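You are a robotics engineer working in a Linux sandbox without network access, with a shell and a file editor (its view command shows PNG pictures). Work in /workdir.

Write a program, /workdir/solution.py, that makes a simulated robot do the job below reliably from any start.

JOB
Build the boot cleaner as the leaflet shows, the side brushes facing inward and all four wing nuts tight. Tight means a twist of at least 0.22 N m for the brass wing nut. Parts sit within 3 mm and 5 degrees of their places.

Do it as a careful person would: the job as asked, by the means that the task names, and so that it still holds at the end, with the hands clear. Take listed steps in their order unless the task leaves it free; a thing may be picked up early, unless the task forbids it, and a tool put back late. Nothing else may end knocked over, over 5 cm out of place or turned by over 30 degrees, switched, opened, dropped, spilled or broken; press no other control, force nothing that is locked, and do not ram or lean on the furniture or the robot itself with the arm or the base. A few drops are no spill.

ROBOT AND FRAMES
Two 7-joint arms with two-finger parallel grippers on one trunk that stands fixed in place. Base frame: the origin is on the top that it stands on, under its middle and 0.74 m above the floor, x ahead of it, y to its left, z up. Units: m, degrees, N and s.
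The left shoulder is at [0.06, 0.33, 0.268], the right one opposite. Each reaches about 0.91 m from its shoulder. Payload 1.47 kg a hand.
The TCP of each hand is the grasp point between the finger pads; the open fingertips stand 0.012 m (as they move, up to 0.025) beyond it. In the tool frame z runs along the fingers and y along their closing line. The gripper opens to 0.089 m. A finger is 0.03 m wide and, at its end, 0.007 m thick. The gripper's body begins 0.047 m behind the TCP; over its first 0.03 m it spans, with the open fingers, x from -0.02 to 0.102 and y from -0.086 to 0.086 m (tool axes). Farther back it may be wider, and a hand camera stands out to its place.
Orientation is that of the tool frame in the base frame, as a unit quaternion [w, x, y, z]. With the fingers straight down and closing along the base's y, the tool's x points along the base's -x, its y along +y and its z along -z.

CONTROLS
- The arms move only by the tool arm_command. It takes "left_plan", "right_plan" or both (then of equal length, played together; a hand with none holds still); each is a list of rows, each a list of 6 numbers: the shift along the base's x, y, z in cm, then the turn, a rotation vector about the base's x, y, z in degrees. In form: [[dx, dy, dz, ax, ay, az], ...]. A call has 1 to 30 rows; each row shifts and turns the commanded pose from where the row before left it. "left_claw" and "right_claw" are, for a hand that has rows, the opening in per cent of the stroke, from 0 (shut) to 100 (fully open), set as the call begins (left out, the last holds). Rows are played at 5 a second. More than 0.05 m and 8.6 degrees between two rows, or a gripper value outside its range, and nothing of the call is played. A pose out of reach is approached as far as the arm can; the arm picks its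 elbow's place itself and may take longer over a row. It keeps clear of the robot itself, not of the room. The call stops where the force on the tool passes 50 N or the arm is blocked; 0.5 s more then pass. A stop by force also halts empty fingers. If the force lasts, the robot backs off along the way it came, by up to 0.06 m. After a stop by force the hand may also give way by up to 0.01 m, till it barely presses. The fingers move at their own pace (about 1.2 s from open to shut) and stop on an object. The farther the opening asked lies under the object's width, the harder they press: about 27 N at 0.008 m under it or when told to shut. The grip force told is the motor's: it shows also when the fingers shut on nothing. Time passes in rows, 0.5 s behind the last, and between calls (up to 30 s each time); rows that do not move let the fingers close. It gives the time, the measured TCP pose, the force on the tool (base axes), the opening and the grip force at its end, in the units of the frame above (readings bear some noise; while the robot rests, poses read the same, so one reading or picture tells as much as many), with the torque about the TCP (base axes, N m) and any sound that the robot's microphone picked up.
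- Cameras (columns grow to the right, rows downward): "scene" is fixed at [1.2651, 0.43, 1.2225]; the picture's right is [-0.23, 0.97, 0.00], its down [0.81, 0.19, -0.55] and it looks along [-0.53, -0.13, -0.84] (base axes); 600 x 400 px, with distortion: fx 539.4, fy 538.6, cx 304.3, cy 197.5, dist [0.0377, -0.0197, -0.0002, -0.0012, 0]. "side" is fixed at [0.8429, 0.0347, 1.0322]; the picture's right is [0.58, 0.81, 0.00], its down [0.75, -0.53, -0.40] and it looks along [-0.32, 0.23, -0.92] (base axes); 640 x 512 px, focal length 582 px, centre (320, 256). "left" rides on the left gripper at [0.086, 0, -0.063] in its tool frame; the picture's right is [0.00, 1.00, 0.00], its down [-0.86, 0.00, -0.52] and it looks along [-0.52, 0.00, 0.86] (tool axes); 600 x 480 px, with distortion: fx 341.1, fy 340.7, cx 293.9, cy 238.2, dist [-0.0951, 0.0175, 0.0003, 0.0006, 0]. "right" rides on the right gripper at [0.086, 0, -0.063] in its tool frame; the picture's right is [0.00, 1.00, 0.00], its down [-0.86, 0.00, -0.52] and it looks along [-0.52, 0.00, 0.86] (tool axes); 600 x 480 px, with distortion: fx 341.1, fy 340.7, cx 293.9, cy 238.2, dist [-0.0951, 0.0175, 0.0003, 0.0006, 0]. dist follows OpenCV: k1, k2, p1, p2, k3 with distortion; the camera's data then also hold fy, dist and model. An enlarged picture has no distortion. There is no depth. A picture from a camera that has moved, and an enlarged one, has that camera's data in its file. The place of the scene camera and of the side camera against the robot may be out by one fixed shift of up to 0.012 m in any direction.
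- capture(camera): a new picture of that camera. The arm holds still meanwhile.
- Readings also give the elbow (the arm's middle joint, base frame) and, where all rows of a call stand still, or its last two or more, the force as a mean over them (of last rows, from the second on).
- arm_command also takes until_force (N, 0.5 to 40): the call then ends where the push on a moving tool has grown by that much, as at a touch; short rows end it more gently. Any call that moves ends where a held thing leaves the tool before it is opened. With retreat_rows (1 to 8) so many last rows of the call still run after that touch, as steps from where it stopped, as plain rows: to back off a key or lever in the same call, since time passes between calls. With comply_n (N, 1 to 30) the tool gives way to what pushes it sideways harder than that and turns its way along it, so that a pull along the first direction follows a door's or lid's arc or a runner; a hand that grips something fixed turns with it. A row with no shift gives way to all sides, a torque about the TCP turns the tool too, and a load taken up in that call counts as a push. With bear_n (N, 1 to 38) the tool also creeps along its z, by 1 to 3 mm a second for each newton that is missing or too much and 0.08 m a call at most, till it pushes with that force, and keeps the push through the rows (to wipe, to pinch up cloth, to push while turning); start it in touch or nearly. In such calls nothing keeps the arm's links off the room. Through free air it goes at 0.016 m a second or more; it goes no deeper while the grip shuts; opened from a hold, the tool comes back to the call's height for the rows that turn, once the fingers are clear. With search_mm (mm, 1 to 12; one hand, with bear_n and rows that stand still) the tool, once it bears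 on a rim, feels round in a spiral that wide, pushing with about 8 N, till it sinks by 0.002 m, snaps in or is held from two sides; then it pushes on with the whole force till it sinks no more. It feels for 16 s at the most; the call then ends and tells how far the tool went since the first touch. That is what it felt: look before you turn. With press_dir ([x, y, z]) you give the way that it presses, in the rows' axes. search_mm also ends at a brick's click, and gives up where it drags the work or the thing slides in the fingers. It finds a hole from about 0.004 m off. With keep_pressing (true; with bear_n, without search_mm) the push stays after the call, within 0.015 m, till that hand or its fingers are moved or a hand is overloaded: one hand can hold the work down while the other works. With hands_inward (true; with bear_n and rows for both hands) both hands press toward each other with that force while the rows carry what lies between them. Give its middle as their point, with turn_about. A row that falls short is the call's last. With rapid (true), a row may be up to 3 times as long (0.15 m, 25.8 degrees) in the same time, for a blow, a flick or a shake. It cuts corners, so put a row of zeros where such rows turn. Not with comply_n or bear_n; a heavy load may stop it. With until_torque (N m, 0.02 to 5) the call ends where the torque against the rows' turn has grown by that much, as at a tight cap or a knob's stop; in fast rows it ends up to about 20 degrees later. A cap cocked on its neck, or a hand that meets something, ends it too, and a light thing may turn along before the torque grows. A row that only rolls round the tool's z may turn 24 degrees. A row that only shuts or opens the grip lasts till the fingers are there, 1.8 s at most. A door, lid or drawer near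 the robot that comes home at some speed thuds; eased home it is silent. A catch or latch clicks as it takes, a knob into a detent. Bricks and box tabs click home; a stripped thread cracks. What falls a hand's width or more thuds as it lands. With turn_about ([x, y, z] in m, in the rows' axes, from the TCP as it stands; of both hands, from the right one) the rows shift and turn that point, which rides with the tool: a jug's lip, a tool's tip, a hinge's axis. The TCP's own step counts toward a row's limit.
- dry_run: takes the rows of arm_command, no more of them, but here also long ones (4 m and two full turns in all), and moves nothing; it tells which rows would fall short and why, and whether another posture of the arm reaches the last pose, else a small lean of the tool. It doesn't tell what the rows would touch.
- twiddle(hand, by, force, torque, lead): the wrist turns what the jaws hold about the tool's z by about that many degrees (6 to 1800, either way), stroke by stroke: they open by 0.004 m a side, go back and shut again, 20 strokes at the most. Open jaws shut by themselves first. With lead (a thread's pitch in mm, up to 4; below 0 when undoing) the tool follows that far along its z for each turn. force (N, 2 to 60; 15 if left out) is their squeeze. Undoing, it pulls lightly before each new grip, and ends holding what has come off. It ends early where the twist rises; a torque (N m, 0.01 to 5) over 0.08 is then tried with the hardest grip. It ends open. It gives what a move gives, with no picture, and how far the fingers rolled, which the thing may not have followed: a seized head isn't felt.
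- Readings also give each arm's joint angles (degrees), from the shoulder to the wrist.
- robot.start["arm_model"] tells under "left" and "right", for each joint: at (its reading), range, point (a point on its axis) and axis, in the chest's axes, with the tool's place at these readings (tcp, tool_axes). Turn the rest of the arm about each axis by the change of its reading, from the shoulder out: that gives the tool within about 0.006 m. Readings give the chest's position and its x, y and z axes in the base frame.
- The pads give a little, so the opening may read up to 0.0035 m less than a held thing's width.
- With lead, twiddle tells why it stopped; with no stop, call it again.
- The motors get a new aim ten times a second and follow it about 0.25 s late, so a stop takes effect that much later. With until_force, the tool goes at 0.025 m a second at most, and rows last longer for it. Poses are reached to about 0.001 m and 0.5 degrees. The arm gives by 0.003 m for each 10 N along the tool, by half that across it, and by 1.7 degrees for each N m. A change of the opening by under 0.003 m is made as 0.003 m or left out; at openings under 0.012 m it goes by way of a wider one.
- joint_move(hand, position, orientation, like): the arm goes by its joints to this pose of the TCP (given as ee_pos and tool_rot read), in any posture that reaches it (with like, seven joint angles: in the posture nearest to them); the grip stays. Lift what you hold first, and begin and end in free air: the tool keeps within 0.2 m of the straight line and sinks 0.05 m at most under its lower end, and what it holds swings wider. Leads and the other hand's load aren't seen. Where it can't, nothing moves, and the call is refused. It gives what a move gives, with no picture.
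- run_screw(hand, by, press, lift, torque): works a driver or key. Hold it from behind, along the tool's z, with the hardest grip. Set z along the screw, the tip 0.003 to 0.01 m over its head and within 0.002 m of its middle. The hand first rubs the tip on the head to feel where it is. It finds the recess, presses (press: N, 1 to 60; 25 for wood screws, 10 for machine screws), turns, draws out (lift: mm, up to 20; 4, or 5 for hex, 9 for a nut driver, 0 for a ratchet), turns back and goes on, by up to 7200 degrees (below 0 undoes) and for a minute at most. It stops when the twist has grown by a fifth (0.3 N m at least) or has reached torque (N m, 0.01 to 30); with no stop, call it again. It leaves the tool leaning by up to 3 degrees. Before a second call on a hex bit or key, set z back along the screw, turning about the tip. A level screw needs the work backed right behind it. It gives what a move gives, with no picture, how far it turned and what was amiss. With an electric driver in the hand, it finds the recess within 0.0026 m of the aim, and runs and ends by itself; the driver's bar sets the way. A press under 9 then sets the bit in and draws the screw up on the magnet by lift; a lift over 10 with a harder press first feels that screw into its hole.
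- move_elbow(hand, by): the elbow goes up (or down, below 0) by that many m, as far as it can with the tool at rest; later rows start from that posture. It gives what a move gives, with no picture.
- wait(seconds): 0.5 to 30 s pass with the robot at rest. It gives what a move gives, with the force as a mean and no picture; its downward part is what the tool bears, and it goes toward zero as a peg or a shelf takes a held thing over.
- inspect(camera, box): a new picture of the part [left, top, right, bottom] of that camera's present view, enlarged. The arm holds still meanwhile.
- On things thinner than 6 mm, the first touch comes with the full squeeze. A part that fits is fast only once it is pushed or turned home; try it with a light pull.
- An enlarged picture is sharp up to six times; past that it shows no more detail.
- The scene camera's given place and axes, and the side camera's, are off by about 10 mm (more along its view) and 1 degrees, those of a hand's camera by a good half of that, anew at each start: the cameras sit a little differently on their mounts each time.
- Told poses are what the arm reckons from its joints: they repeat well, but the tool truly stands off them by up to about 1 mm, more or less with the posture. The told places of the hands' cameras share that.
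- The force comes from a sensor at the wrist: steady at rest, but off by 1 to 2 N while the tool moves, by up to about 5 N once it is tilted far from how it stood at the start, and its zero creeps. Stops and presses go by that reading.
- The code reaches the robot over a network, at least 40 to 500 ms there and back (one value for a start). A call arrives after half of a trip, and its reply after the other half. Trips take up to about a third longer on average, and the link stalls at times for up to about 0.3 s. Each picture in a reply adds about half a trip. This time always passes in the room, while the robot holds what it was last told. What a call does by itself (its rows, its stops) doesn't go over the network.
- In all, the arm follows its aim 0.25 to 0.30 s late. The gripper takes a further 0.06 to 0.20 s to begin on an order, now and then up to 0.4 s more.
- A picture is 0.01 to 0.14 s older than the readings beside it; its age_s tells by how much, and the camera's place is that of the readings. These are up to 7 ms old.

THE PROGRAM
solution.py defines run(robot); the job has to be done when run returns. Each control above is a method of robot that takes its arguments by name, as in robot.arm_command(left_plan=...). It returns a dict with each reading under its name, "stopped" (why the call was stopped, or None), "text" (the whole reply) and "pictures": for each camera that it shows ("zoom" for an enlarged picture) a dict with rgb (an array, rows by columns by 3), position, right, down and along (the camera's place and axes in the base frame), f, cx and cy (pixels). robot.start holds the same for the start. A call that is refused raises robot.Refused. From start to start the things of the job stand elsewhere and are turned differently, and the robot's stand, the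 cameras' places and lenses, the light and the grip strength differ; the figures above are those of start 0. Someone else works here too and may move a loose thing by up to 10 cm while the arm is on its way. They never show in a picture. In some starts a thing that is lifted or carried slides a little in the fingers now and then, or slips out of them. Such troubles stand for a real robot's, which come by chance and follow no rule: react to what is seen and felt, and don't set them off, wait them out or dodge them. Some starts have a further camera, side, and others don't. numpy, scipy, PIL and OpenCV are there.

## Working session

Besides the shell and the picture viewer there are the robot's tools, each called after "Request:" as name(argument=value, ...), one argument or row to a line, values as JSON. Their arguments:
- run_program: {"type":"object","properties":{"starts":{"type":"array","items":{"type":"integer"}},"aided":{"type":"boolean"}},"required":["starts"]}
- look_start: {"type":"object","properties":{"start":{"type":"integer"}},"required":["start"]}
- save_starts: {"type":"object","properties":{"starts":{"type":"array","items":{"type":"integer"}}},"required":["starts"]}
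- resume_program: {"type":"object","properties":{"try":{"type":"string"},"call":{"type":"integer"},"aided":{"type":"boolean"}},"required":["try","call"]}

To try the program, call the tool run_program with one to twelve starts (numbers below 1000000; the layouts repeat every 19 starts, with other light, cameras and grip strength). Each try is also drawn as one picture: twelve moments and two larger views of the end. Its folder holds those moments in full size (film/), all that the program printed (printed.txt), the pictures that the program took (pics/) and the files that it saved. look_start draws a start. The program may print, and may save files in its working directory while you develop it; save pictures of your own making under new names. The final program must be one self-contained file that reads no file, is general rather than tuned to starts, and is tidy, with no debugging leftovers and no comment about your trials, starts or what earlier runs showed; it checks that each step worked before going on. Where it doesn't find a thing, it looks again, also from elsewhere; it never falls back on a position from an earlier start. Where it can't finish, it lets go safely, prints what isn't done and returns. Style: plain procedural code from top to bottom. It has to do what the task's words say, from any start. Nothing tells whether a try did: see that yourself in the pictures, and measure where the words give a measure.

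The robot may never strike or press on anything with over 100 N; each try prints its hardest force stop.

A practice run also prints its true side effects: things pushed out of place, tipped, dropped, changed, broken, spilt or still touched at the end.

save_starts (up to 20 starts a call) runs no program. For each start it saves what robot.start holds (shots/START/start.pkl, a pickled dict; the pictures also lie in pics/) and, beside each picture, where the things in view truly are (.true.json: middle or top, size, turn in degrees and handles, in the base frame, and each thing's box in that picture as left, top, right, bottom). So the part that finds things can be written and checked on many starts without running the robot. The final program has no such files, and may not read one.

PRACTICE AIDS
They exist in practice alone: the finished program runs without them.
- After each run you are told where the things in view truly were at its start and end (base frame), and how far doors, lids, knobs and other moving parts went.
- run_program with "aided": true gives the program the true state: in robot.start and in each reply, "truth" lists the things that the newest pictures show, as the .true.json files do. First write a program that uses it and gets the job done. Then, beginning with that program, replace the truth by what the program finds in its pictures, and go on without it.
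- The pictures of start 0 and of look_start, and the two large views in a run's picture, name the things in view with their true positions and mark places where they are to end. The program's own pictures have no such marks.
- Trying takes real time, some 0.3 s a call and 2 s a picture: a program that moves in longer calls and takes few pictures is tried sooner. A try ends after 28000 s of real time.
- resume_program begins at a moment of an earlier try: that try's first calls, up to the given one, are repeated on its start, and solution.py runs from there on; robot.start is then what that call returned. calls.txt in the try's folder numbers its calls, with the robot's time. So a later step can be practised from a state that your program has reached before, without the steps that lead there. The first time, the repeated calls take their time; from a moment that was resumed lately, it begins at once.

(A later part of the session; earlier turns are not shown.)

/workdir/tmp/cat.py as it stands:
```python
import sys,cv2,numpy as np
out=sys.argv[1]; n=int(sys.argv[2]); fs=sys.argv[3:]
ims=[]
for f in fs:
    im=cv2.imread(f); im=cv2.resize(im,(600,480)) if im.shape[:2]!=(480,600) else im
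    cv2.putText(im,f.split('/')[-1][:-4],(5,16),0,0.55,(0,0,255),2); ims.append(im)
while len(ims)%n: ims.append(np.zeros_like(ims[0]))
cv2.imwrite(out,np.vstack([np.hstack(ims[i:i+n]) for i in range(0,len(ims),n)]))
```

View /workdir/tmp/a.png

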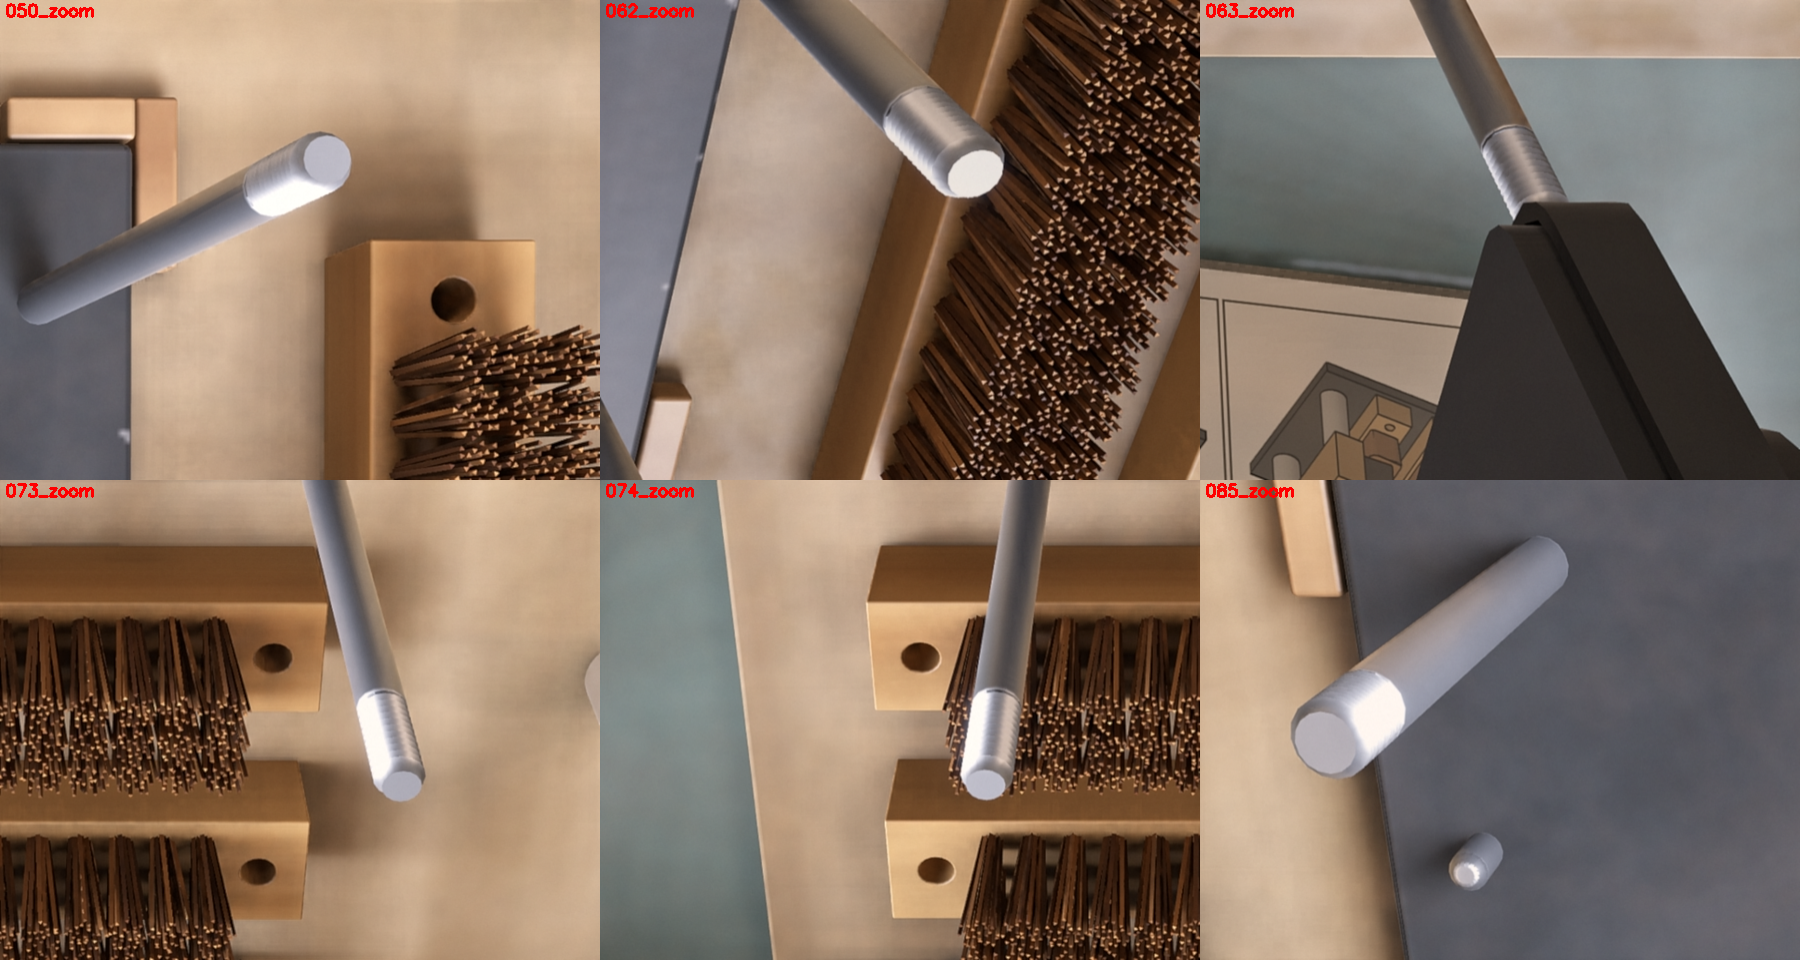

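```bash
cd /workdir; cat > dev/tools.py <<'E'
import json,cv2,numpy as np,glob,pickle
from scipy.spatial.transform import Rotation as Rot
from scipy.optimize import least_squares
from scipy import ndimage
def rotv(v): return Rot.from_rotvec(v).as_matrix()
def load(f):
    d=json.load(open(f[:-4]+'.json')); d={k:(np.array(v,float) if isinstance(v,list) else v) for k,v in d.items()}
    d['rgb']=cv2.imread(f)[:,:,::-1].copy(); d['name']=f.split('/')[-1]; return d
def campose(pic,m):
    R=np.column_stack([pic['right'],pic['down'],pic['along']]); u,_,vt=np.linalg.svd(R); R=u@vt
    return pic['position']+R@m[:3],R@rotv(m[3:])
def proj(pic,m,P):
    c,R=campose(pic,m); X=(P-c)@R; x=X[...,:2]/X[...,2:]
    if 'dist' in pic:
        k=pic['dist']; r2=(x*x).sum(-1,keepdims=True); a,b=x[...,:1],x[...,1:]
        x=x*(1+k[0]*r2+k[1]*r2*r2)+np.concatenate([2*k[2]*a*b+k[3]*(r2+2*a*a),k[2]*(r2+2*b*b)+2*k[3]*a*b],-1)
    return x*[pic['f'],pic.get('fy',pic['f'])]+[pic['cx'],pic['cy']]
def ray(pic,m,px):
    c,R=campose(pic,m); px=np.atleast_2d(np.array(px,float))
    K=np.array([[pic['f'],0,pic['cx']],[0,pic.get('fy',pic['f']),pic['cy']],[0,0,1]])
    x=cv2.undistortPoints(px[:,None],K,pic.get('dist',np.zeros(5)))[:,0]
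    return c,np.c_[x,np.ones(len(x))]@R.T
def onplane(pic,m,px,z):
    c,d=ray(pic,m,px); return c+d*((z-c[2])/d[:,2:])
def seg(a,b,n):
    a,b=np.array(a,float),np.array(b,float); t=(np.arange(n)[:,None]+.5)/n
    return np.c_[a+t*(b-a),np.tile((b-a)/np.linalg.norm(b-a),(n,1))]
def circ(c,r,n):
    t=np.arange(n)*2*np.pi/n; z=0*t
    return np.c_[c[0]+r*np.cos(t),c[1]+r*np.sin(t),c[2]+z,-np.sin(t),np.cos(t),z]
def limbs(c,r,z0,z1,eye,n):
    d=eye[:2]-c[:2]; L=np.hypot(*d); a=np.arctan2(d[1],d[0]); b=np.arccos(min(r/L,1))
    return np.vstack([seg([c[0]+r*np.cos(a+s*b),c[1]+r*np.sin(a+s*b),z0],[c[0]+r*np.cos(a+s*b),c[1]+r*np.sin(a+s*b),z1],n) for s in(1,-1)])
def search(img,p,n,rng):
    s=np.arange(-rng-1,rng+1.01,0.5); q=p[:,None]+n[:,None]*s[None,:,None]; t=n[:,::-1]*[1,-1]
    prof=sum(cv2.remap(img,(q[...,0]+k*t[:,:1]).astype('f4'),(q[...,1]+k*t[:,1:]).astype('f4'),cv2.INTER_LINEAR,borderMode=cv2.BORDER_REPLICATE) for k in(-1,0,1))/3
    g=np.linalg.norm(prof[:,2:]-prof[:,:-2],axis=2); s=s[1:-1]
    i=(g*np.exp(-.5*(s/rng)**2))[:,1:-1].argmax(1)+1; k=np.arange(len(p))
    a,b,c=g[k,i-1],g[k,i],g[k,i+1]; off=s[i]+0.5*np.clip(0.5*(a-c)/np.minimum(a-2*b+c,-1e-6),-1,1)
    ok=(b>=a)&(b>=c)&(b>4)&(p[:,0]>3)&(p[:,1]>3)&(p[:,0]<img.shape[1]-4)&(p[:,1]<img.shape[0]-4)
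    return p+n*off[:,None],ok
def fit(pics,model,x,ranges,prior=None,scale=1e-3):
    """model(x,i,pic)->(mount, edges Nx6 world); ranges in mm"""
    for rg in ranges:
        obs=[]
        for i,pic in enumerate(pics):
            m,E=model(x,i,pic); p=proj(pic,m,E[:,:3]); t=proj(pic,m,E[:,:3]+1e-4*E[:,3:])-p; t/=np.linalg.norm(t,axis=1)[:,None]; n=t[:,::-1]*[1,-1]
            sc=pic['f']/np.median(np.linalg.norm(E[:,:3]-pic['position'],axis=1))*1e-3
            if 'f32' not in pic: pic['f32']=cv2.GaussianBlur(pic['rgb'].astype('f4'),(0,0),0.8)
            q,ok=search(pic['f32'],p,n,max(1.5,rg*sc)); obs.append((q,n,ok,sc))
        def res(x):
            out=[]
            for i,(pic,(q,n,ok,sc)) in enumerate(zip(pics,obs)):
                m,E=model(x,i,pic); out.append((((proj(pic,m,E[:,:3])-q)*n).sum(1)/sc)[ok])
            if prior: out.append(prior(x))
            return np.concatenate(out)
        r=least_squares(res,x,loss='cauchy',f_scale=max(0.15,rg/4),x_scale=scale,max_nfev=15); x=r.x
        print(rg,len(r.fun),np.median(abs(r.fun)).round(3),(abs(r.fun)<0.3).mean().round(2))
    return x
def draw(pics,model,x,out,n=3):
    ims=[]
    for i,pic in enumerate(pics):
        m,E=model(x,i,pic); im=pic['rgb'][:,:,::-1].copy()
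        for p in proj(pic,m,E[:,:3]):
            if abs(p).max()<2000: cv2.circle(im,(int(p[0]*16),int(p[1]*16)),12,(0,0,255),-1,cv2.LINE_AA,4)
        ims.append(cv2.resize(im,(600,480)))
    while len(ims)%n: ims.append(0*ims[0])
    cv2.imwrite(out,np.vstack([np.hstack(ims[i:i+n]) for i in range(0,len(ims),n)]))
E
cat > dev/m1.py <<'E'
from tools import *
P='/workdir/runs/004_start2/pics/'
pics=[load(P+f'{k:03d}_zoom.png') for k in (49,50,52,53,54,61,62,63,64,65,72,73,74,75,76,84,85,86,87,88)]
# first: triangulate clicked stud
for k,px in((50,(327,159)),(62,(375,174)),(73,(402,306)),(74,(386,305)),(85,(123,259))):
    p=load(P+f'{k:03d}_zoom.png'); print(k,[((onplane(p,np.zeros(6),px,z)[0,:2]-[.52,.357])@np.array([[.7071,-.7071],[.7071,.7071]])).round(4) for z in(0.12,0.13,0.14)])
names='tx ty tz wx wy wz X Y Z yaw L W su sv sh sr tr pu1 pu2 pv ph pr ptr'.split()
x=np.array([0,0,0,0,0,0,.52,.357,.014,np.pi/4,.13,.075,.112,.047,.116,.004,.0028,.024,.072,.06,.012,.003,.0018])
def model(x,i,pic):
    m=x[:6]; R=rotv([0,0,x[9]]); c=x[6:9]; eye=(campose(pic,m)[0]-c)@R
    L,W,su,sv,sh,sr,tr,pu1,pu2,pv,ph,pr,ptr=x[10:]
    E=[seg([-L+.03,s*W,0],[L-.03,s*W,0],30) for s in(1,-1)]+[seg([s*L,-W+.03,0],[s*L,W-.03,0],15) for s in(1,-1)]
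    for a in(1,-1):
        for b in(1,-1):
            E+=[limbs(np.array([a*su,b*sv]),sr,0.005,0.095,eye,20),circ([a*su,b*sv,sh],tr,12)]
            for pu in(pu1,pu2): E+=[limbs(np.array([a*pu,b*pv]),pr,0.001,0.008,eye,2),circ([a*pu,b*pv,ph],ptr,6)]
    E=np.vstack(E); return m,np.c_[E[:,:3]@R.T+c,E[:,3:]@R.T]
x0=x.copy(); w=np.r_[np.zeros(14),1e3,1e4,1e4,3e2,3e2,3e2,1e3,1e4,1e4]
x=fit(pics,model,x,[6,5,4,3],prior=lambda x:(x-x0)*w*3)
x=fit(pics,model,x,[3,2,2,1.5,1,1,0.7,0.5])
for n,v in zip(names,x): print(n,round(v,5),end='; ')
pickle.dump(x,open('/workdir/tmp/x1.pkl','wb'))
draw([pics[i] for i in(0,1,5,6,11,16)],model,x,'/workdir/tmp/a.png')
E
cd dev; time python3 m1.py
```

```text
50 [array([-0.1167, -0.0589]), array([-0.1119, -0.0566]), array([-0.1071, -0.0542])]
62 [array([-0.1199, -0.0532]), array([-0.1139, -0.0584]), array([-0.1079, -0.0636])]
73 [array([-0.1301, -0.0655]), array([-0.1192, -0.0626]), array([-0.1084, -0.0596])]
74 [array([-0.1298,  0.0365]), array([-0.119 ,  0.0348]), array([-0.1082,  0.0332])]
85 [array([-0.1075, -0.067 ]), array([-0.1099, -0.0637]), array([-0.1123, -0.0603])]
6 1061 1.066 0.19
5 1313 0.822 0.2
4 1319 0.661 0.28
3 1250 0.474 0.38
3 1219 0.455 0.38
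2 922 0.284 0.52
2 957 0.265 0.53
1.5 859 0.182 0.63
1 651 0.122 0.76
1 626 0.114 0.73
0.7 514 0.187 0.63
0.5 567 0.122 0.72
tx -0.01439; ty -0.01302; tz -0.6233; wx 0.00382; wy 0.01309; wz -0.01493; X 0.53679; Y 0.34725; Z -0.06789; yaw 0.80301; L 0.40498; W 0.21004; su 0.35117; sv 0.14761; sh 0.31386; sr 0.01044; tr 0.01208; pu1 0.07902; pu2 0.22969; pv 0.20813; ph -0.01725; pr -0.0; ptr 0.00602; 
real	1m17.686s
user	1m28.188s
sys	0m0.286s
```

View /workdir/tmp/a.png

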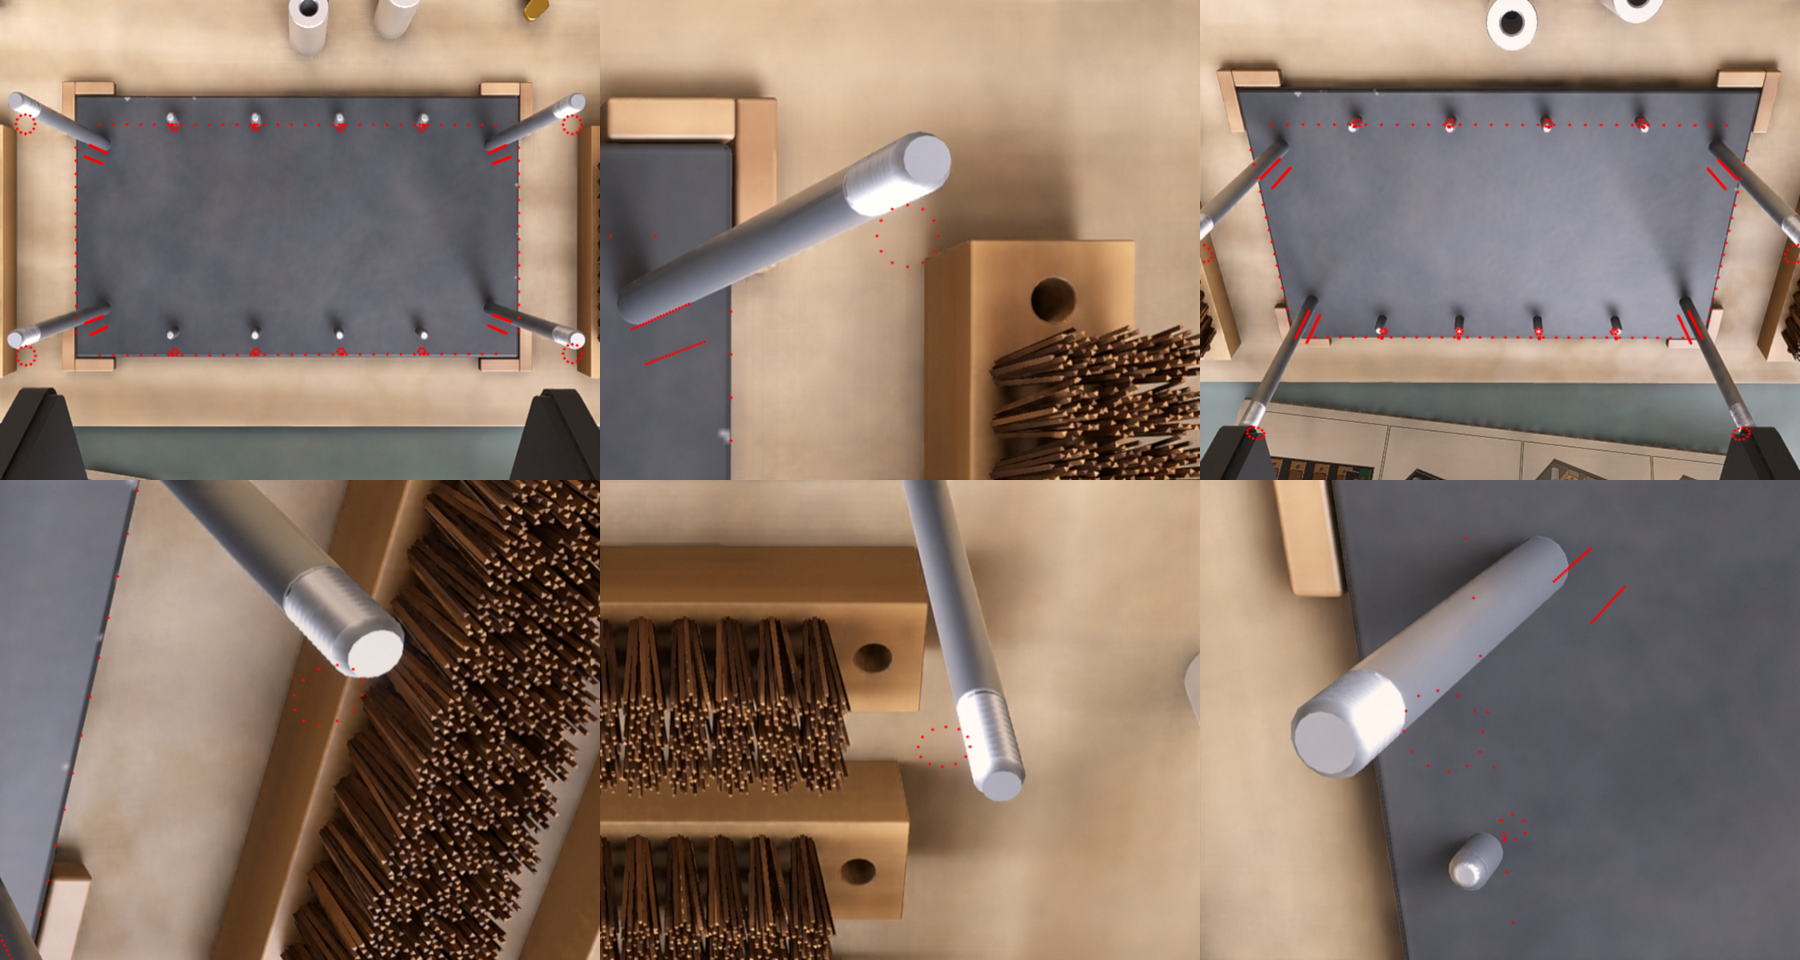

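```bash
cd /workdir/dev; export OMP_NUM_THREADS=1; python3 - <<'E'
s=open('m1.py').read()
s=s.replace("x=np.array([0,0,0,0,0,0,.52,.357,.014,np.pi/4,.13,.075,.112,.047,.116,.004,.0028,.024,.072,.06,.012,.003,.0018])","x=np.array([0,0,0,0,0,0,.52+.0092,.357-.0092,.014,np.pi/4,.128,.075,.11,.047,.122,.004,.0028,.024,.072,.062,.012,.003,.0018])")
s=s.replace("w=np.r_[np.zeros(14),1e3,1e4,1e4,3e2,3e2,3e2,1e3,1e4,1e4]","w=np.r_[100,100,300,50,50,50,50,50,1000,100,np.ones(4)*300,3e2,1e4,1e4,3e2,3e2,3e2,1e3,1e4,1e4]")
s=s.replace("[6,5,4,3]","[6,5,4,3,3,2,2]").replace("x=fit(pics,model,x,[3,2,2,1.5,1,1,0.7,0.5])","x=fit(pics,model,x,[1.5,1,1,0.7,0.5],prior=lambda x:(x-x0)*30)")
open('m1.py','w').write(s)
E
time python3 m1.py
```

```text
50 [array([-0.1167, -0.0589]), array([-0.1119, -0.0566]), array([-0.1071, -0.0542])]
62 [array([-0.1199, -0.0532]), array([-0.1139, -0.0584]), array([-0.1079, -0.0636])]
73 [array([-0.1301, -0.0655]), array([-0.1192, -0.0626]), array([-0.1084, -0.0596])]
74 [array([-0.1298,  0.0365]), array([-0.119 ,  0.0348]), array([-0.1082,  0.0332])]
85 [array([-0.1075, -0.067 ]), array([-0.1099, -0.0637]), array([-0.1123, -0.0603])]
6 1591 0.507 0.34
5 2035 0.308 0.49
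4 2007 0.284 0.52
3 1958 0.261 0.57
3 1951 0.264 0.56
2 1865 0.225 0.62
2 1830 0.213 0.63
1.5 1716 0.178 0.69
1 1596 0.135 0.76
1 1582 0.138 0.77
0.7 1374 0.112 0.79
0.5 1343 0.103 0.8
tx -0.00087; ty -0.00439; tz 0.04468; wx 0.00344; wy 0.0055; wz -0.0079; X 0.52935; Y 0.34882; Z 0.02418; yaw 0.79367; L 0.11286; W 0.06541; su 0.09839; sv 0.04164; sh 0.09262; sr 0.00331; tr 0.00249; pu1 0.02078; pu2 0.06256; pv 0.05333; ph -0.00027; pr 0.00241; ptr 0.00238; 
real	1m1.273s
user	1m0.029s
sys	0m0.196s
```

View /workdir/tmp/a.png

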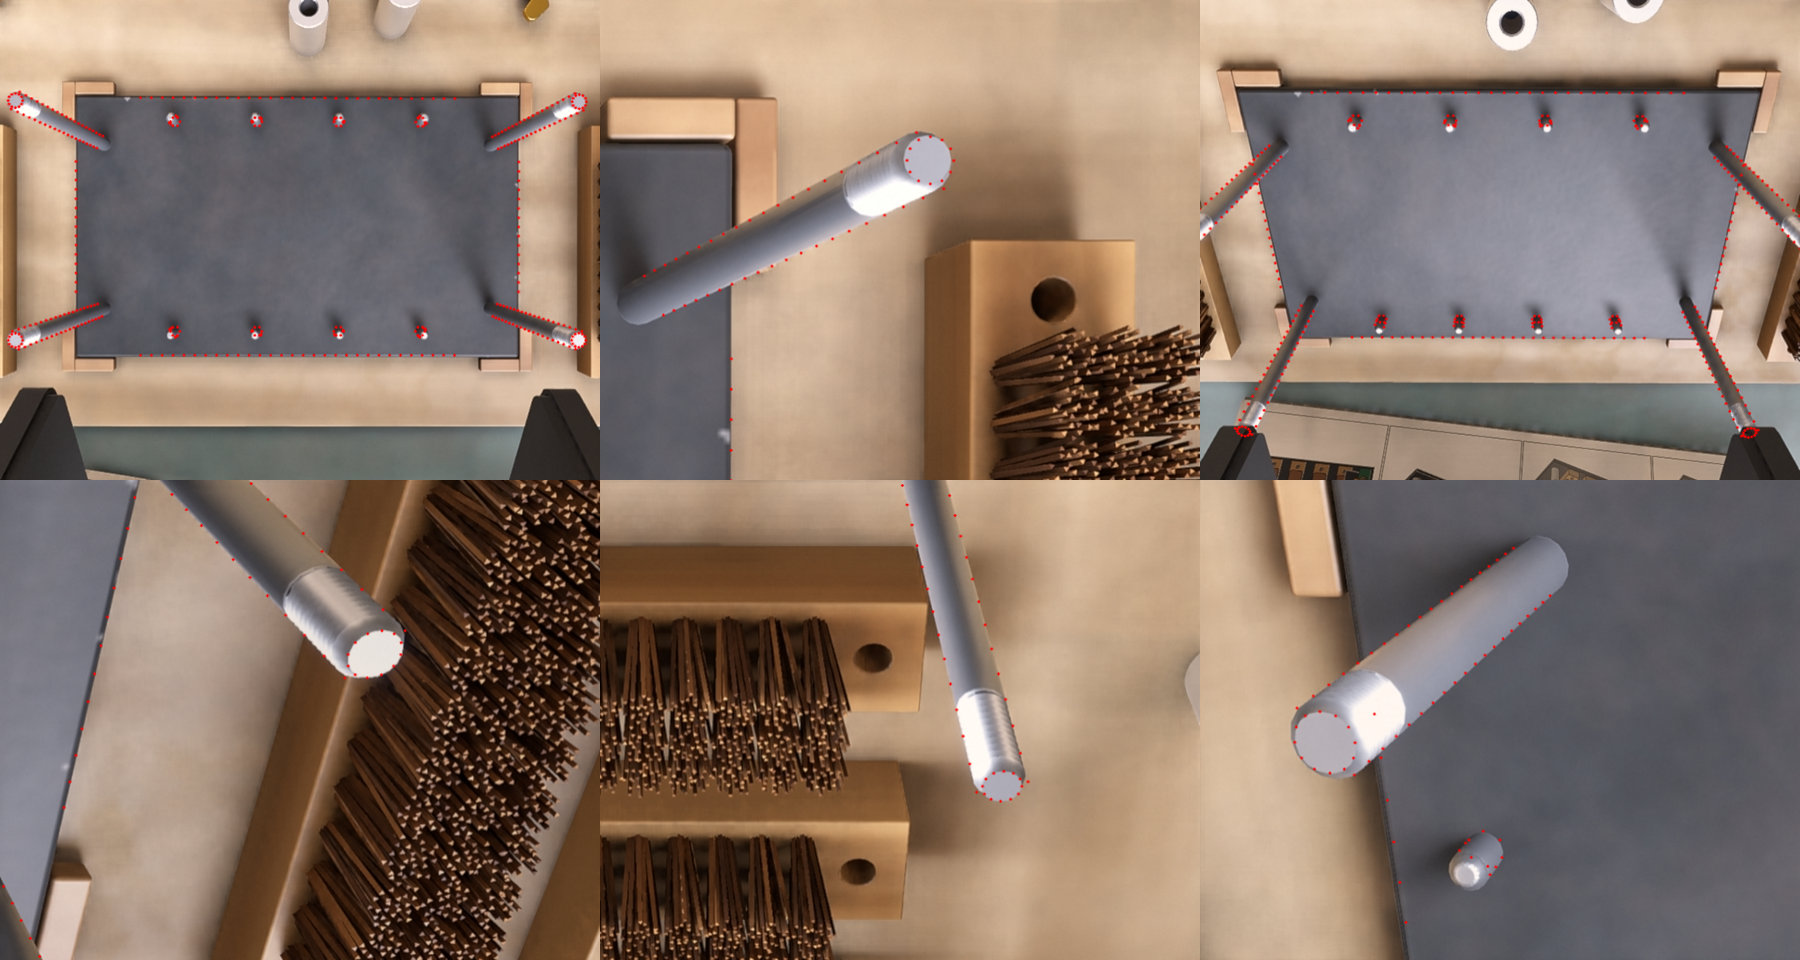

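```bash
cd /workdir; cat > dev/base.py <<'E'
import numpy as np, cv2, pickle, time
from scipy.spatial.transform import Rotation as Rot
from scipy.optimize import least_squares
S={}
UP=np.array([0,0,1.])
def rotv(v): return cv2.Rodrigues(np.array(v,float))[0]
def vec_of(R): return Rot.from_matrix(R).as_rotvec()
def quat_mat(q): return Rot.from_quat([q[1],q[2],q[3],q[0]]).as_matrix()
def down(yaw,tilt=0.0):
    a=np.radians(yaw); x=np.array([np.cos(a),np.sin(a),0]); y=np.cross(-UP,x)
    return np.column_stack([x,y,-UP])@rotv([0,np.radians(tilt),0])
def split(R):
    ax=np.cross(-UP,R[:,2]); s=np.linalg.norm(ax); sw=ax/max(s,1e-9)*np.arctan2(s,-R[2,2])
    x=rotv(-sw)@R[:,0]; return sw,np.degrees(np.arctan2(x[1],x[0]))
def wrap(a): return (a+180)%360-180
def fk(q,h='left'):
    m=S['robot'].start['arm_model'][h] if 'model' not in S else S['model'][h]
    R=np.eye(3); t=np.array(S['r']['chest position']); pts=[]; axs=[]
    for p,a,d in zip(np.array(m['point']),np.array(m['axis']),np.radians(q-np.array(m['at']))):
        pts.append(R@p+t); axs.append(R@a); Q=rotv(a/np.linalg.norm(a)*d); t=t+R@(p-Q@p); R=R@Q
    p=R@m['tcp']+t; pts=np.array(pts); axs=np.array(axs)
    return p,R@np.array(m['tool_axes']).T,np.vstack([np.cross(axs,p-pts).T,axs.T]),pts
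def note(r):
    if 'left_ee_pos' in r: S['r']=r
    return r
def pose(h='left'): return np.array(S['r'][h+'_ee_pos']),quat_mat(S['r'][h+'_tool_rot'])
def az(p,h='left'): return np.degrees(np.arctan2(p[1]-(0.33 if h=='left' else -0.33),p[0]-0.06))
def go(p,R,h='left',claw=None,step=0.045,turn=8.3,**kw):
    p0,R0=S.get(h) or pose(h); p=np.array(p,float)
    s0,y0=split(R0); s1,y1=split(R)
    q7=S['r'][h+'_joint angles'][6]
    y0=az(p0,h)+q7+wrap(y0-az(p0,h)-q7) if h=='left' else y0
    y1=az(p,h)+wrap(y1-az(p,h)) if h=='left' else y0+wrap(y1-y0)
    n=max(1,int(np.ceil(max(np.linalg.norm(p-p0)/step,(abs(y1-y0)+np.degrees(np.linalg.norm(s1-s0)))/turn))))
    rows=[]; Rp=R0
    for k in range(1,n+1):
        Rk=rotv(s0+(s1-s0)*k/n)@down(y0+(y1-y0)*k/n)
        rows.append([float(v) for v in np.r_[(p-p0)*100/n,np.degrees(vec_of(Rk@Rp.T))]]); Rp=Rk
    S[h]=(p,R)
    for k in range(0,n,30):
        a={h+'_plan':rows[k:k+30]}
        if claw is not None: a[h+'_claw']=float(claw)
        r=note(S['robot'].arm_command(**a,**kw))
        if r['stopped']: print('stopped',r['stopped']); S[h]=pose(h); break
    return r
def show(t):
    r=S['r']; p,R=pose(); print(t,r['time_s'],p,r['left_joint angles'],'F',r['left_ft_force'],'M',r['left_moment'],r['left_opening'],r['left_gripper_force'])
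def proj0(pic,P):
    d=P-pic['position']; x=np.array([d@pic['right'],d@pic['down'],d@pic['along']]); x=x[:2]/x[2]; r2=x@x
    if 'dist' in pic: x=x*(1+pic['dist'][0]*r2+pic['dist'][1]*r2*r2)
    return x*pic['f']+[pic['cx'],pic['cy']]
def zoom(cam,pic,P,b):
    H,W=pic['rgb'].shape[:2]; c=np.clip(proj0(pic,np.array(P)),[b,b*H/W],[W-b,H-b*H/W])
    return S['robot'].inspect(camera=cam,box=[float(v) for v in(c[0]-b,c[1]-b*H/W,c[0]+b,c[1]+b*H/W)])
E
cat dev/base.py > solution.py; cat >> solution.py <<'E'
def run(robot):
    S['robot']=robot; note(robot.start)
    go([0.35,-0.25,0.33],down(180),h='right')
    go([0.48,0.36,0.33],down(150)); 
    def B(u,v,z): return np.array([0.5292+(u-v)*0.7071,0.3478+(u+v)*0.7071,z])
    def look(P,yaw,tilt,dist,pts,shift=(0,0,0)):
        R=down(yaw,tilt); ax=R@np.array([-0.52,0,0.86]); off=R@np.array([0.086,0,-0.063])
        p=np.array(P)-ax*dist-off+shift
        p0,R0=S['left']; go([p0[0],p0[1],max(p0[2],0.2)],R0); go([p[0],p[1],max(p[2],0.2)],R); go(p,R); note(robot.wait(seconds=0.5)); show('look')
        print('   fk err',(fk(np.array(S['r']['left_joint angles']))[0]-pose()[0]).round(4),'cmd err',(pose()[0]-p).round(4))
        pic=robot.capture(camera='left')['pictures']['left']
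        for P,b in pts: zoom('left',pic,P,b)
    for yaw,tilt,dist,sh in[(120,5,0.3,(0,0,0)),(45,15,0.42,(0,0,0)),(-45,31,0.42,(0,0,0)),(-45,31,0.28,(0,0,0)),(-45,31,0.3,(.08,.08,0)),(-45,31,0.3,(-.08,-.08,0)),(-45,0,0.3,(0,0,0)),(-135,0,0.32,(0,0,0))]:
        look(B(0,0,0.03),yaw,tilt,dist,[(B(0,0,0.03),200 if dist<0.4 else 130),(B(0,-.06,0.03),70)],sh)
    look(B(-0.21,0.013,0.03),-45,20,0.24,[(B(-0.21,0.013,0.03),150),(B(-0.19,-0.05,0.03),50)])
    look(B(-0.35,0.013,0.03),-45,10,0.26,[(B(-0.35,0.013,0.03),150),(B(-0.39,-0.035,0.03),50),(B(-0.33,-0.035,0.05),50)])
    look(B(-0.3,-0.05,0.03),-45,-15,0.26,[(B(-0.3,-0.05,0.03),150),(B(-0.25,-0.06,0.03),50),(B(-0.33,-0.06,0.03),50)])
    look([0.476,0.101,0.05],-45,31,0.2,[(np.array([0.476,0.101,0.05]),50)])
    go([0.48,0.12,0.25],down(-45)); 
    go([0.55,0.2,0.25],down(-45),claw=35)
    for yaw in(-45,45,100):
        go([0.55,0.2,0.25],down(yaw)); show('grip')
        pic=robot.capture(camera='scene')['pictures']['scene']; zoom('scene',pic,[0.55,0.2,0.32],70)
    robot.capture(camera='side')
E
```

```text
(no output)
```

Request:
run_program(
  starts=[2],
  aided=true,
)

```text
start 2: the program ran to its end; ended at 89 s after 99 calls; force stops 0; side effects: none; picture: runs/005_start2/film.png
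truly, at the start (base frame, m): sole brush middle [0.385, 0.223, 0.03], turned 45.0 degrees; sole brush middle [0.342, 0.179, 0.03], turned 45.0 degrees; sole brush middle [0.654, 0.491, 0.03], turned 45.0 degrees; sole brush middle [0.698, 0.535, 0.03], turned 45.0 degrees; side brush middle [0.291, 0.128, 0.029], turned 45.0 degrees; top rail middle [0.243, 0.08, 0.021], turned 45.0 degrees; side brush middle [0.853, 0.458, 0.029], turned 137.0 degrees; top rail middle [0.797, 0.634, 0.021], turned 45.0 degrees; spacer sleeve middle [0.476, 0.101, 0.034], turned -11.0 degrees; spacer sleeve middle [0.609, 0.26, 0.034], turned -88.0 degrees; spacer sleeve middle [0.58, 0.215, 0.034], turned 40.0 degrees; spacer sleeve middle [0.792, 0.486, 0.034], turned -124.0 degrees; brass wing nut middle [0.425, 0.013, 0.017], turned 40.0 degrees; brass wing nut middle [0.512, 0.063, 0.017], turned 43.0 degrees; brass wing nut middle [0.535, 0.144, 0.017], turned 165.0 degrees; brass wing nut middle [0.77, 0.385, 0.017], turned 51.0 degrees
truly, at the end (base frame, m): sole brush middle [0.385, 0.223, 0.03], turned 45.0 degrees; sole brush middle [0.342, 0.179, 0.03], turned 45.0 degrees; sole brush middle [0.654, 0.491, 0.03], turned 45.0 degrees; sole brush middle [0.698, 0.535, 0.03], turned 45.0 degrees; side brush middle [0.291, 0.128, 0.029], turned 45.0 degrees; top rail middle [0.243, 0.08, 0.021], turned 45.0 degrees; side brush middle [0.853, 0.458, 0.029], turned 137.0 degrees; top rail middle [0.797, 0.634, 0.021], turned 45.0 degrees; spacer sleeve middle [0.476, 0.101, 0.034], turned -11.0 degrees; spacer sleeve middle [0.609, 0.26, 0.034], turned -88.0 degrees; spacer sleeve middle [0.58, 0.215, 0.034], turned 40.0 degrees; spacer sleeve middle [0.792, 0.486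, 0.034], turned -124.0 degrees; brass wing nut middle [0.425, 0.013, 0.017], turned 40.0 degrees; brass wing nut middle [0.512, 0.063, 0.017], turned 43.0 degrees; brass wing nut middle [0.535, 0.144, 0.017], turned 165.0 degrees; brass wing nut middle [0.77, 0.385, 0.017], turned 51.0 degrees
 F [0.0, 0.0, 0.0] M [0.0, -0.01, 0.01] 0.0887 0.1
   fk err [ 0.0001 -0.0003  0.0004] cmd err [ 0.0008 -0.0002 -0.    ]
look 24.8 [0.5012 0.3758 0.3543] [-30.2, -19.7, 9.7, 122.8, 34.2, 66.8, -76.7] F [0.1, -0.1, 0.3] M [0.03, 0.03, 0.0] 0.0887 0.1
   fk err [-0.0003 -0.0001  0.0001] cmd err [ 0.0004 -0.0004  0.0005]
look 30.2 [0.5006 0.3765 0.2131] [-29.2, -13.1, 12.6, 139.0, 42.9, 46.5, -89.8] F [0.4, 0.1, 0.3] M [0.0, 0.06, -0.02] 0.0887 0.1
   fk err [-0.      0.      0.0003] cmd err [ 0.      0.0001 -0.    ]
look 35.3 [0.5804 0.4569 0.2333] [-32.0, 4.9, 8.9, 116.3, 35.9, 52.4, -88.9] F [0.1, -0.3, 0.3] M [0.05, 0.03, 0.01] 0.0887 0.1
   fk err [-0.0002 -0.0003 -0.    ] cmd err [-0.0002  0.0005  0.0001]
look 41.0 [0.421  0.2969 0.2328] [-24.4, -36.9, 16.6, 154.2, 46.2, 51.6, -80.9] F [0.3, 0.0, 0.4] M [0.02, 0.07, -0.02] 0.0887 0.2
   fk err [0.0001 0.0003 0.0002] cmd err [ 0.0004  0.0005 -0.0004]
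look 46.4 [0.5787 0.2988 0.2249] [-30.5, 11.8, 36.8, 105.5, -7.6, 65.1, -36.2] F [0.3, 0.0, 0.7] M [0.01, 0.05, 0.0] 0.0887 0.1
   fk err [ 0.0002 -0.0002  0.0006] cmd err [ 0.      0.0005 -0.0001]
look 53.1 [0.472  0.2907 0.2423] [-33.3, -14.0, 35.8, 126.4, 9.0, 65.2, -137.2] F [0.2, 0.1, 0.4] M [0.0, 0.03, 0.0] 0.0887 0.0
   fk err [-0.0001  0.0006 -0.0001] cmd err [-0.0003 -0.0002  0.0001]
look 60.5 [0.3625 0.217  0.1787] [-26.2, -50.7, 40.8, 161.6, 54.1, 56.1, -68.2] F [0.2, 0.1, 0.4] M [0.0, 0.03, 0.0] 0.0887 0.1
   fk err [-0.0004 -0.0001 -0.0005] cmd err [-0.0001 -0.0004  0.0007]
look 65.9 [0.2872 0.094  0.1974] [-17.0, -60.8, 53.3, 151.5, 51.9, 71.9, -40.4] F [0.6, 0.0, 0.3] M [0.0, 0.09, -0.01] 0.0887 0.0
   fk err [-0.0001 -0.     -0.0002] cmd err [ 0.0001 -0.001   0.0007]
look 71.9 [0.4153 0.0364 0.173 ] [-75.8, -41.7, 99.7, 105.7, 35.1, 84.5, -32.6] F [0.5, 0.0, 0.4] M [-0.02, 0.06, 0.02] 0.0887 0.0
   fk err [-0.      0.0004  0.    ] cmd err [-0.0001 -0.0009  0.0006]
look 78.1 [0.4476 0.1289 0.1537] [-35.4, -25.2, 63.4, 149.6, 74.5, 30.1, -76.7] F [0.2, 0.0, 0.4] M [0.03, 0.05, -0.01] 0.0887 0.0
   fk err [ 0.     -0.0001  0.0002] cmd err [ 0.0004 -0.0009  0.001 ]
grip 82.5 [0.5503 0.1999 0.2506] [-95.7, -25.0, 99.0, 104.5, 25.8, 73.1, -48.7] F [0.3, -0.2, 0.4] M [0.03, 0.04, 0.0] 0.0307 0.2
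grip 85.9 [0.55   0.1994 0.2504] [-94.8, -43.8, 86.5, 102.6, 44.1, 83.3, 29.1] F [0.5, -0.1, 0.2] M [0.03, 0.06, -0.01] 0.0307 0.1
grip 88.5 [0.5502 0.1997 0.2506] [-96.4, -53.5, 81.0, 101.6, 52.6, 90.1, 79.0] F [0.5, 0.0, 0.2] M [0.0, 0.07, 0.0] 0.0307 0.0
```

```bash
cd /workdir; head -12 runs/005_start2/printed.txt | cut -c1-170;  ls runs/005*/pics | grep png | tr '\n' ' '
```

```text
look 10.5 [0.5034 0.3933 0.2302] [-46.1, -3.1, 39.3, 118.9, -2.7, 65.7, 114.4] F [0.0, -0.4, 0.0] M [0.06, 0.0, 0.0] 0.0887 0.0
   fk err [0.     0.0004 0.0001] cmd err [ 0.0006 -0.0002 -0.0002]
look 17.2 [0.5659 0.3835 0.3523] [-39.5, -4.3, 36.3, 104.0, -8.0, 68.3, 44.3] F [0.0, 0.0, 0.0] M [0.0, -0.01, 0.01] 0.0887 0.1
   fk err [ 0.0001 -0.0003  0.0004] cmd err [ 0.0008 -0.0002 -0.    ]
look 24.8 [0.5012 0.3758 0.3543] [-30.2, -19.7, 9.7, 122.8, 34.2, 66.8, -76.7] F [0.1, -0.1, 0.3] M [0.03, 0.03, 0.0] 0.0887 0.1
   fk err [-0.0003 -0.0001  0.0001] cmd err [ 0.0004 -0.0004  0.0005]
look 30.2 [0.5006 0.3765 0.2131] [-29.2, -13.1, 12.6, 139.0, 42.9, 46.5, -89.8] F [0.4, 0.1, 0.3] M [0.0, 0.06, -0.02] 0.0887 0.1
   fk err [-0.      0.      0.0003] cmd err [ 0.      0.0001 -0.    ]
look 35.3 [0.5804 0.4569 0.2333] [-32.0, 4.9, 8.9, 116.3, 35.9, 52.4, -88.9] F [0.1, -0.3, 0.3] M [0.05, 0.03, 0.01] 0.0887 0.1
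   fk err [-0.0002 -0.0003 -0.    ] cmd err [-0.0002  0.0005  0.0001]
look 41.0 [0.421  0.2969 0.2328] [-24.4, -36.9, 16.6, 154.2, 46.2, 51.6, -80.9] F [0.3, 0.0, 0.4] M [0.02, 0.07, -0.02] 0.0887 0.2
   fk err [0.0001 0.0003 0.0002] cmd err [ 0.0004  0.0005 -0.0004]
000_left.png 000_right.png 000_scene.png 000_side.png 008_left.png 009_zoom.png 010_zoom.png 016_left.png 018_zoom.png 019_zoom.png 025_left.png 026_zoom.png 027_zoom.png 033_left.png 034_zoom.png 035_zoom.png 041_left.png 042_zoom.png 043_zoom.png 049_left.png 050_zoom.png 051_zoom.png 057_left.png 058_zoom.png 059_zoom.png 065_left.png 066_zoom.png 067_zoom.png 073_left.png 074_zoom.png 075_zoom.png 081_left.png 082_zoom.png 083_zoom.png 084_zoom.png 090_left.png 091_zoom.png 092_zoom.png 093_zoom.png 099_left.png 100_zoom.png 105_scene.png 106_zoom.png 108_scene.png 109_zoom.png 111_scene.png 112_zoom.png 113_side.png 
```

```bash
cd /workdir; P=runs/005_start2/pics; python3 tmp/cat.py tmp/a.png 3 $P/074_zoom.png $P/082_zoom.png $P/091_zoom.png $P/093_zoom.png $P/100_zoom.png $P/113_side.png $P/106_zoom.png $P/109_zoom.png $P/112_zoom.png
```

```text
(no output)
```

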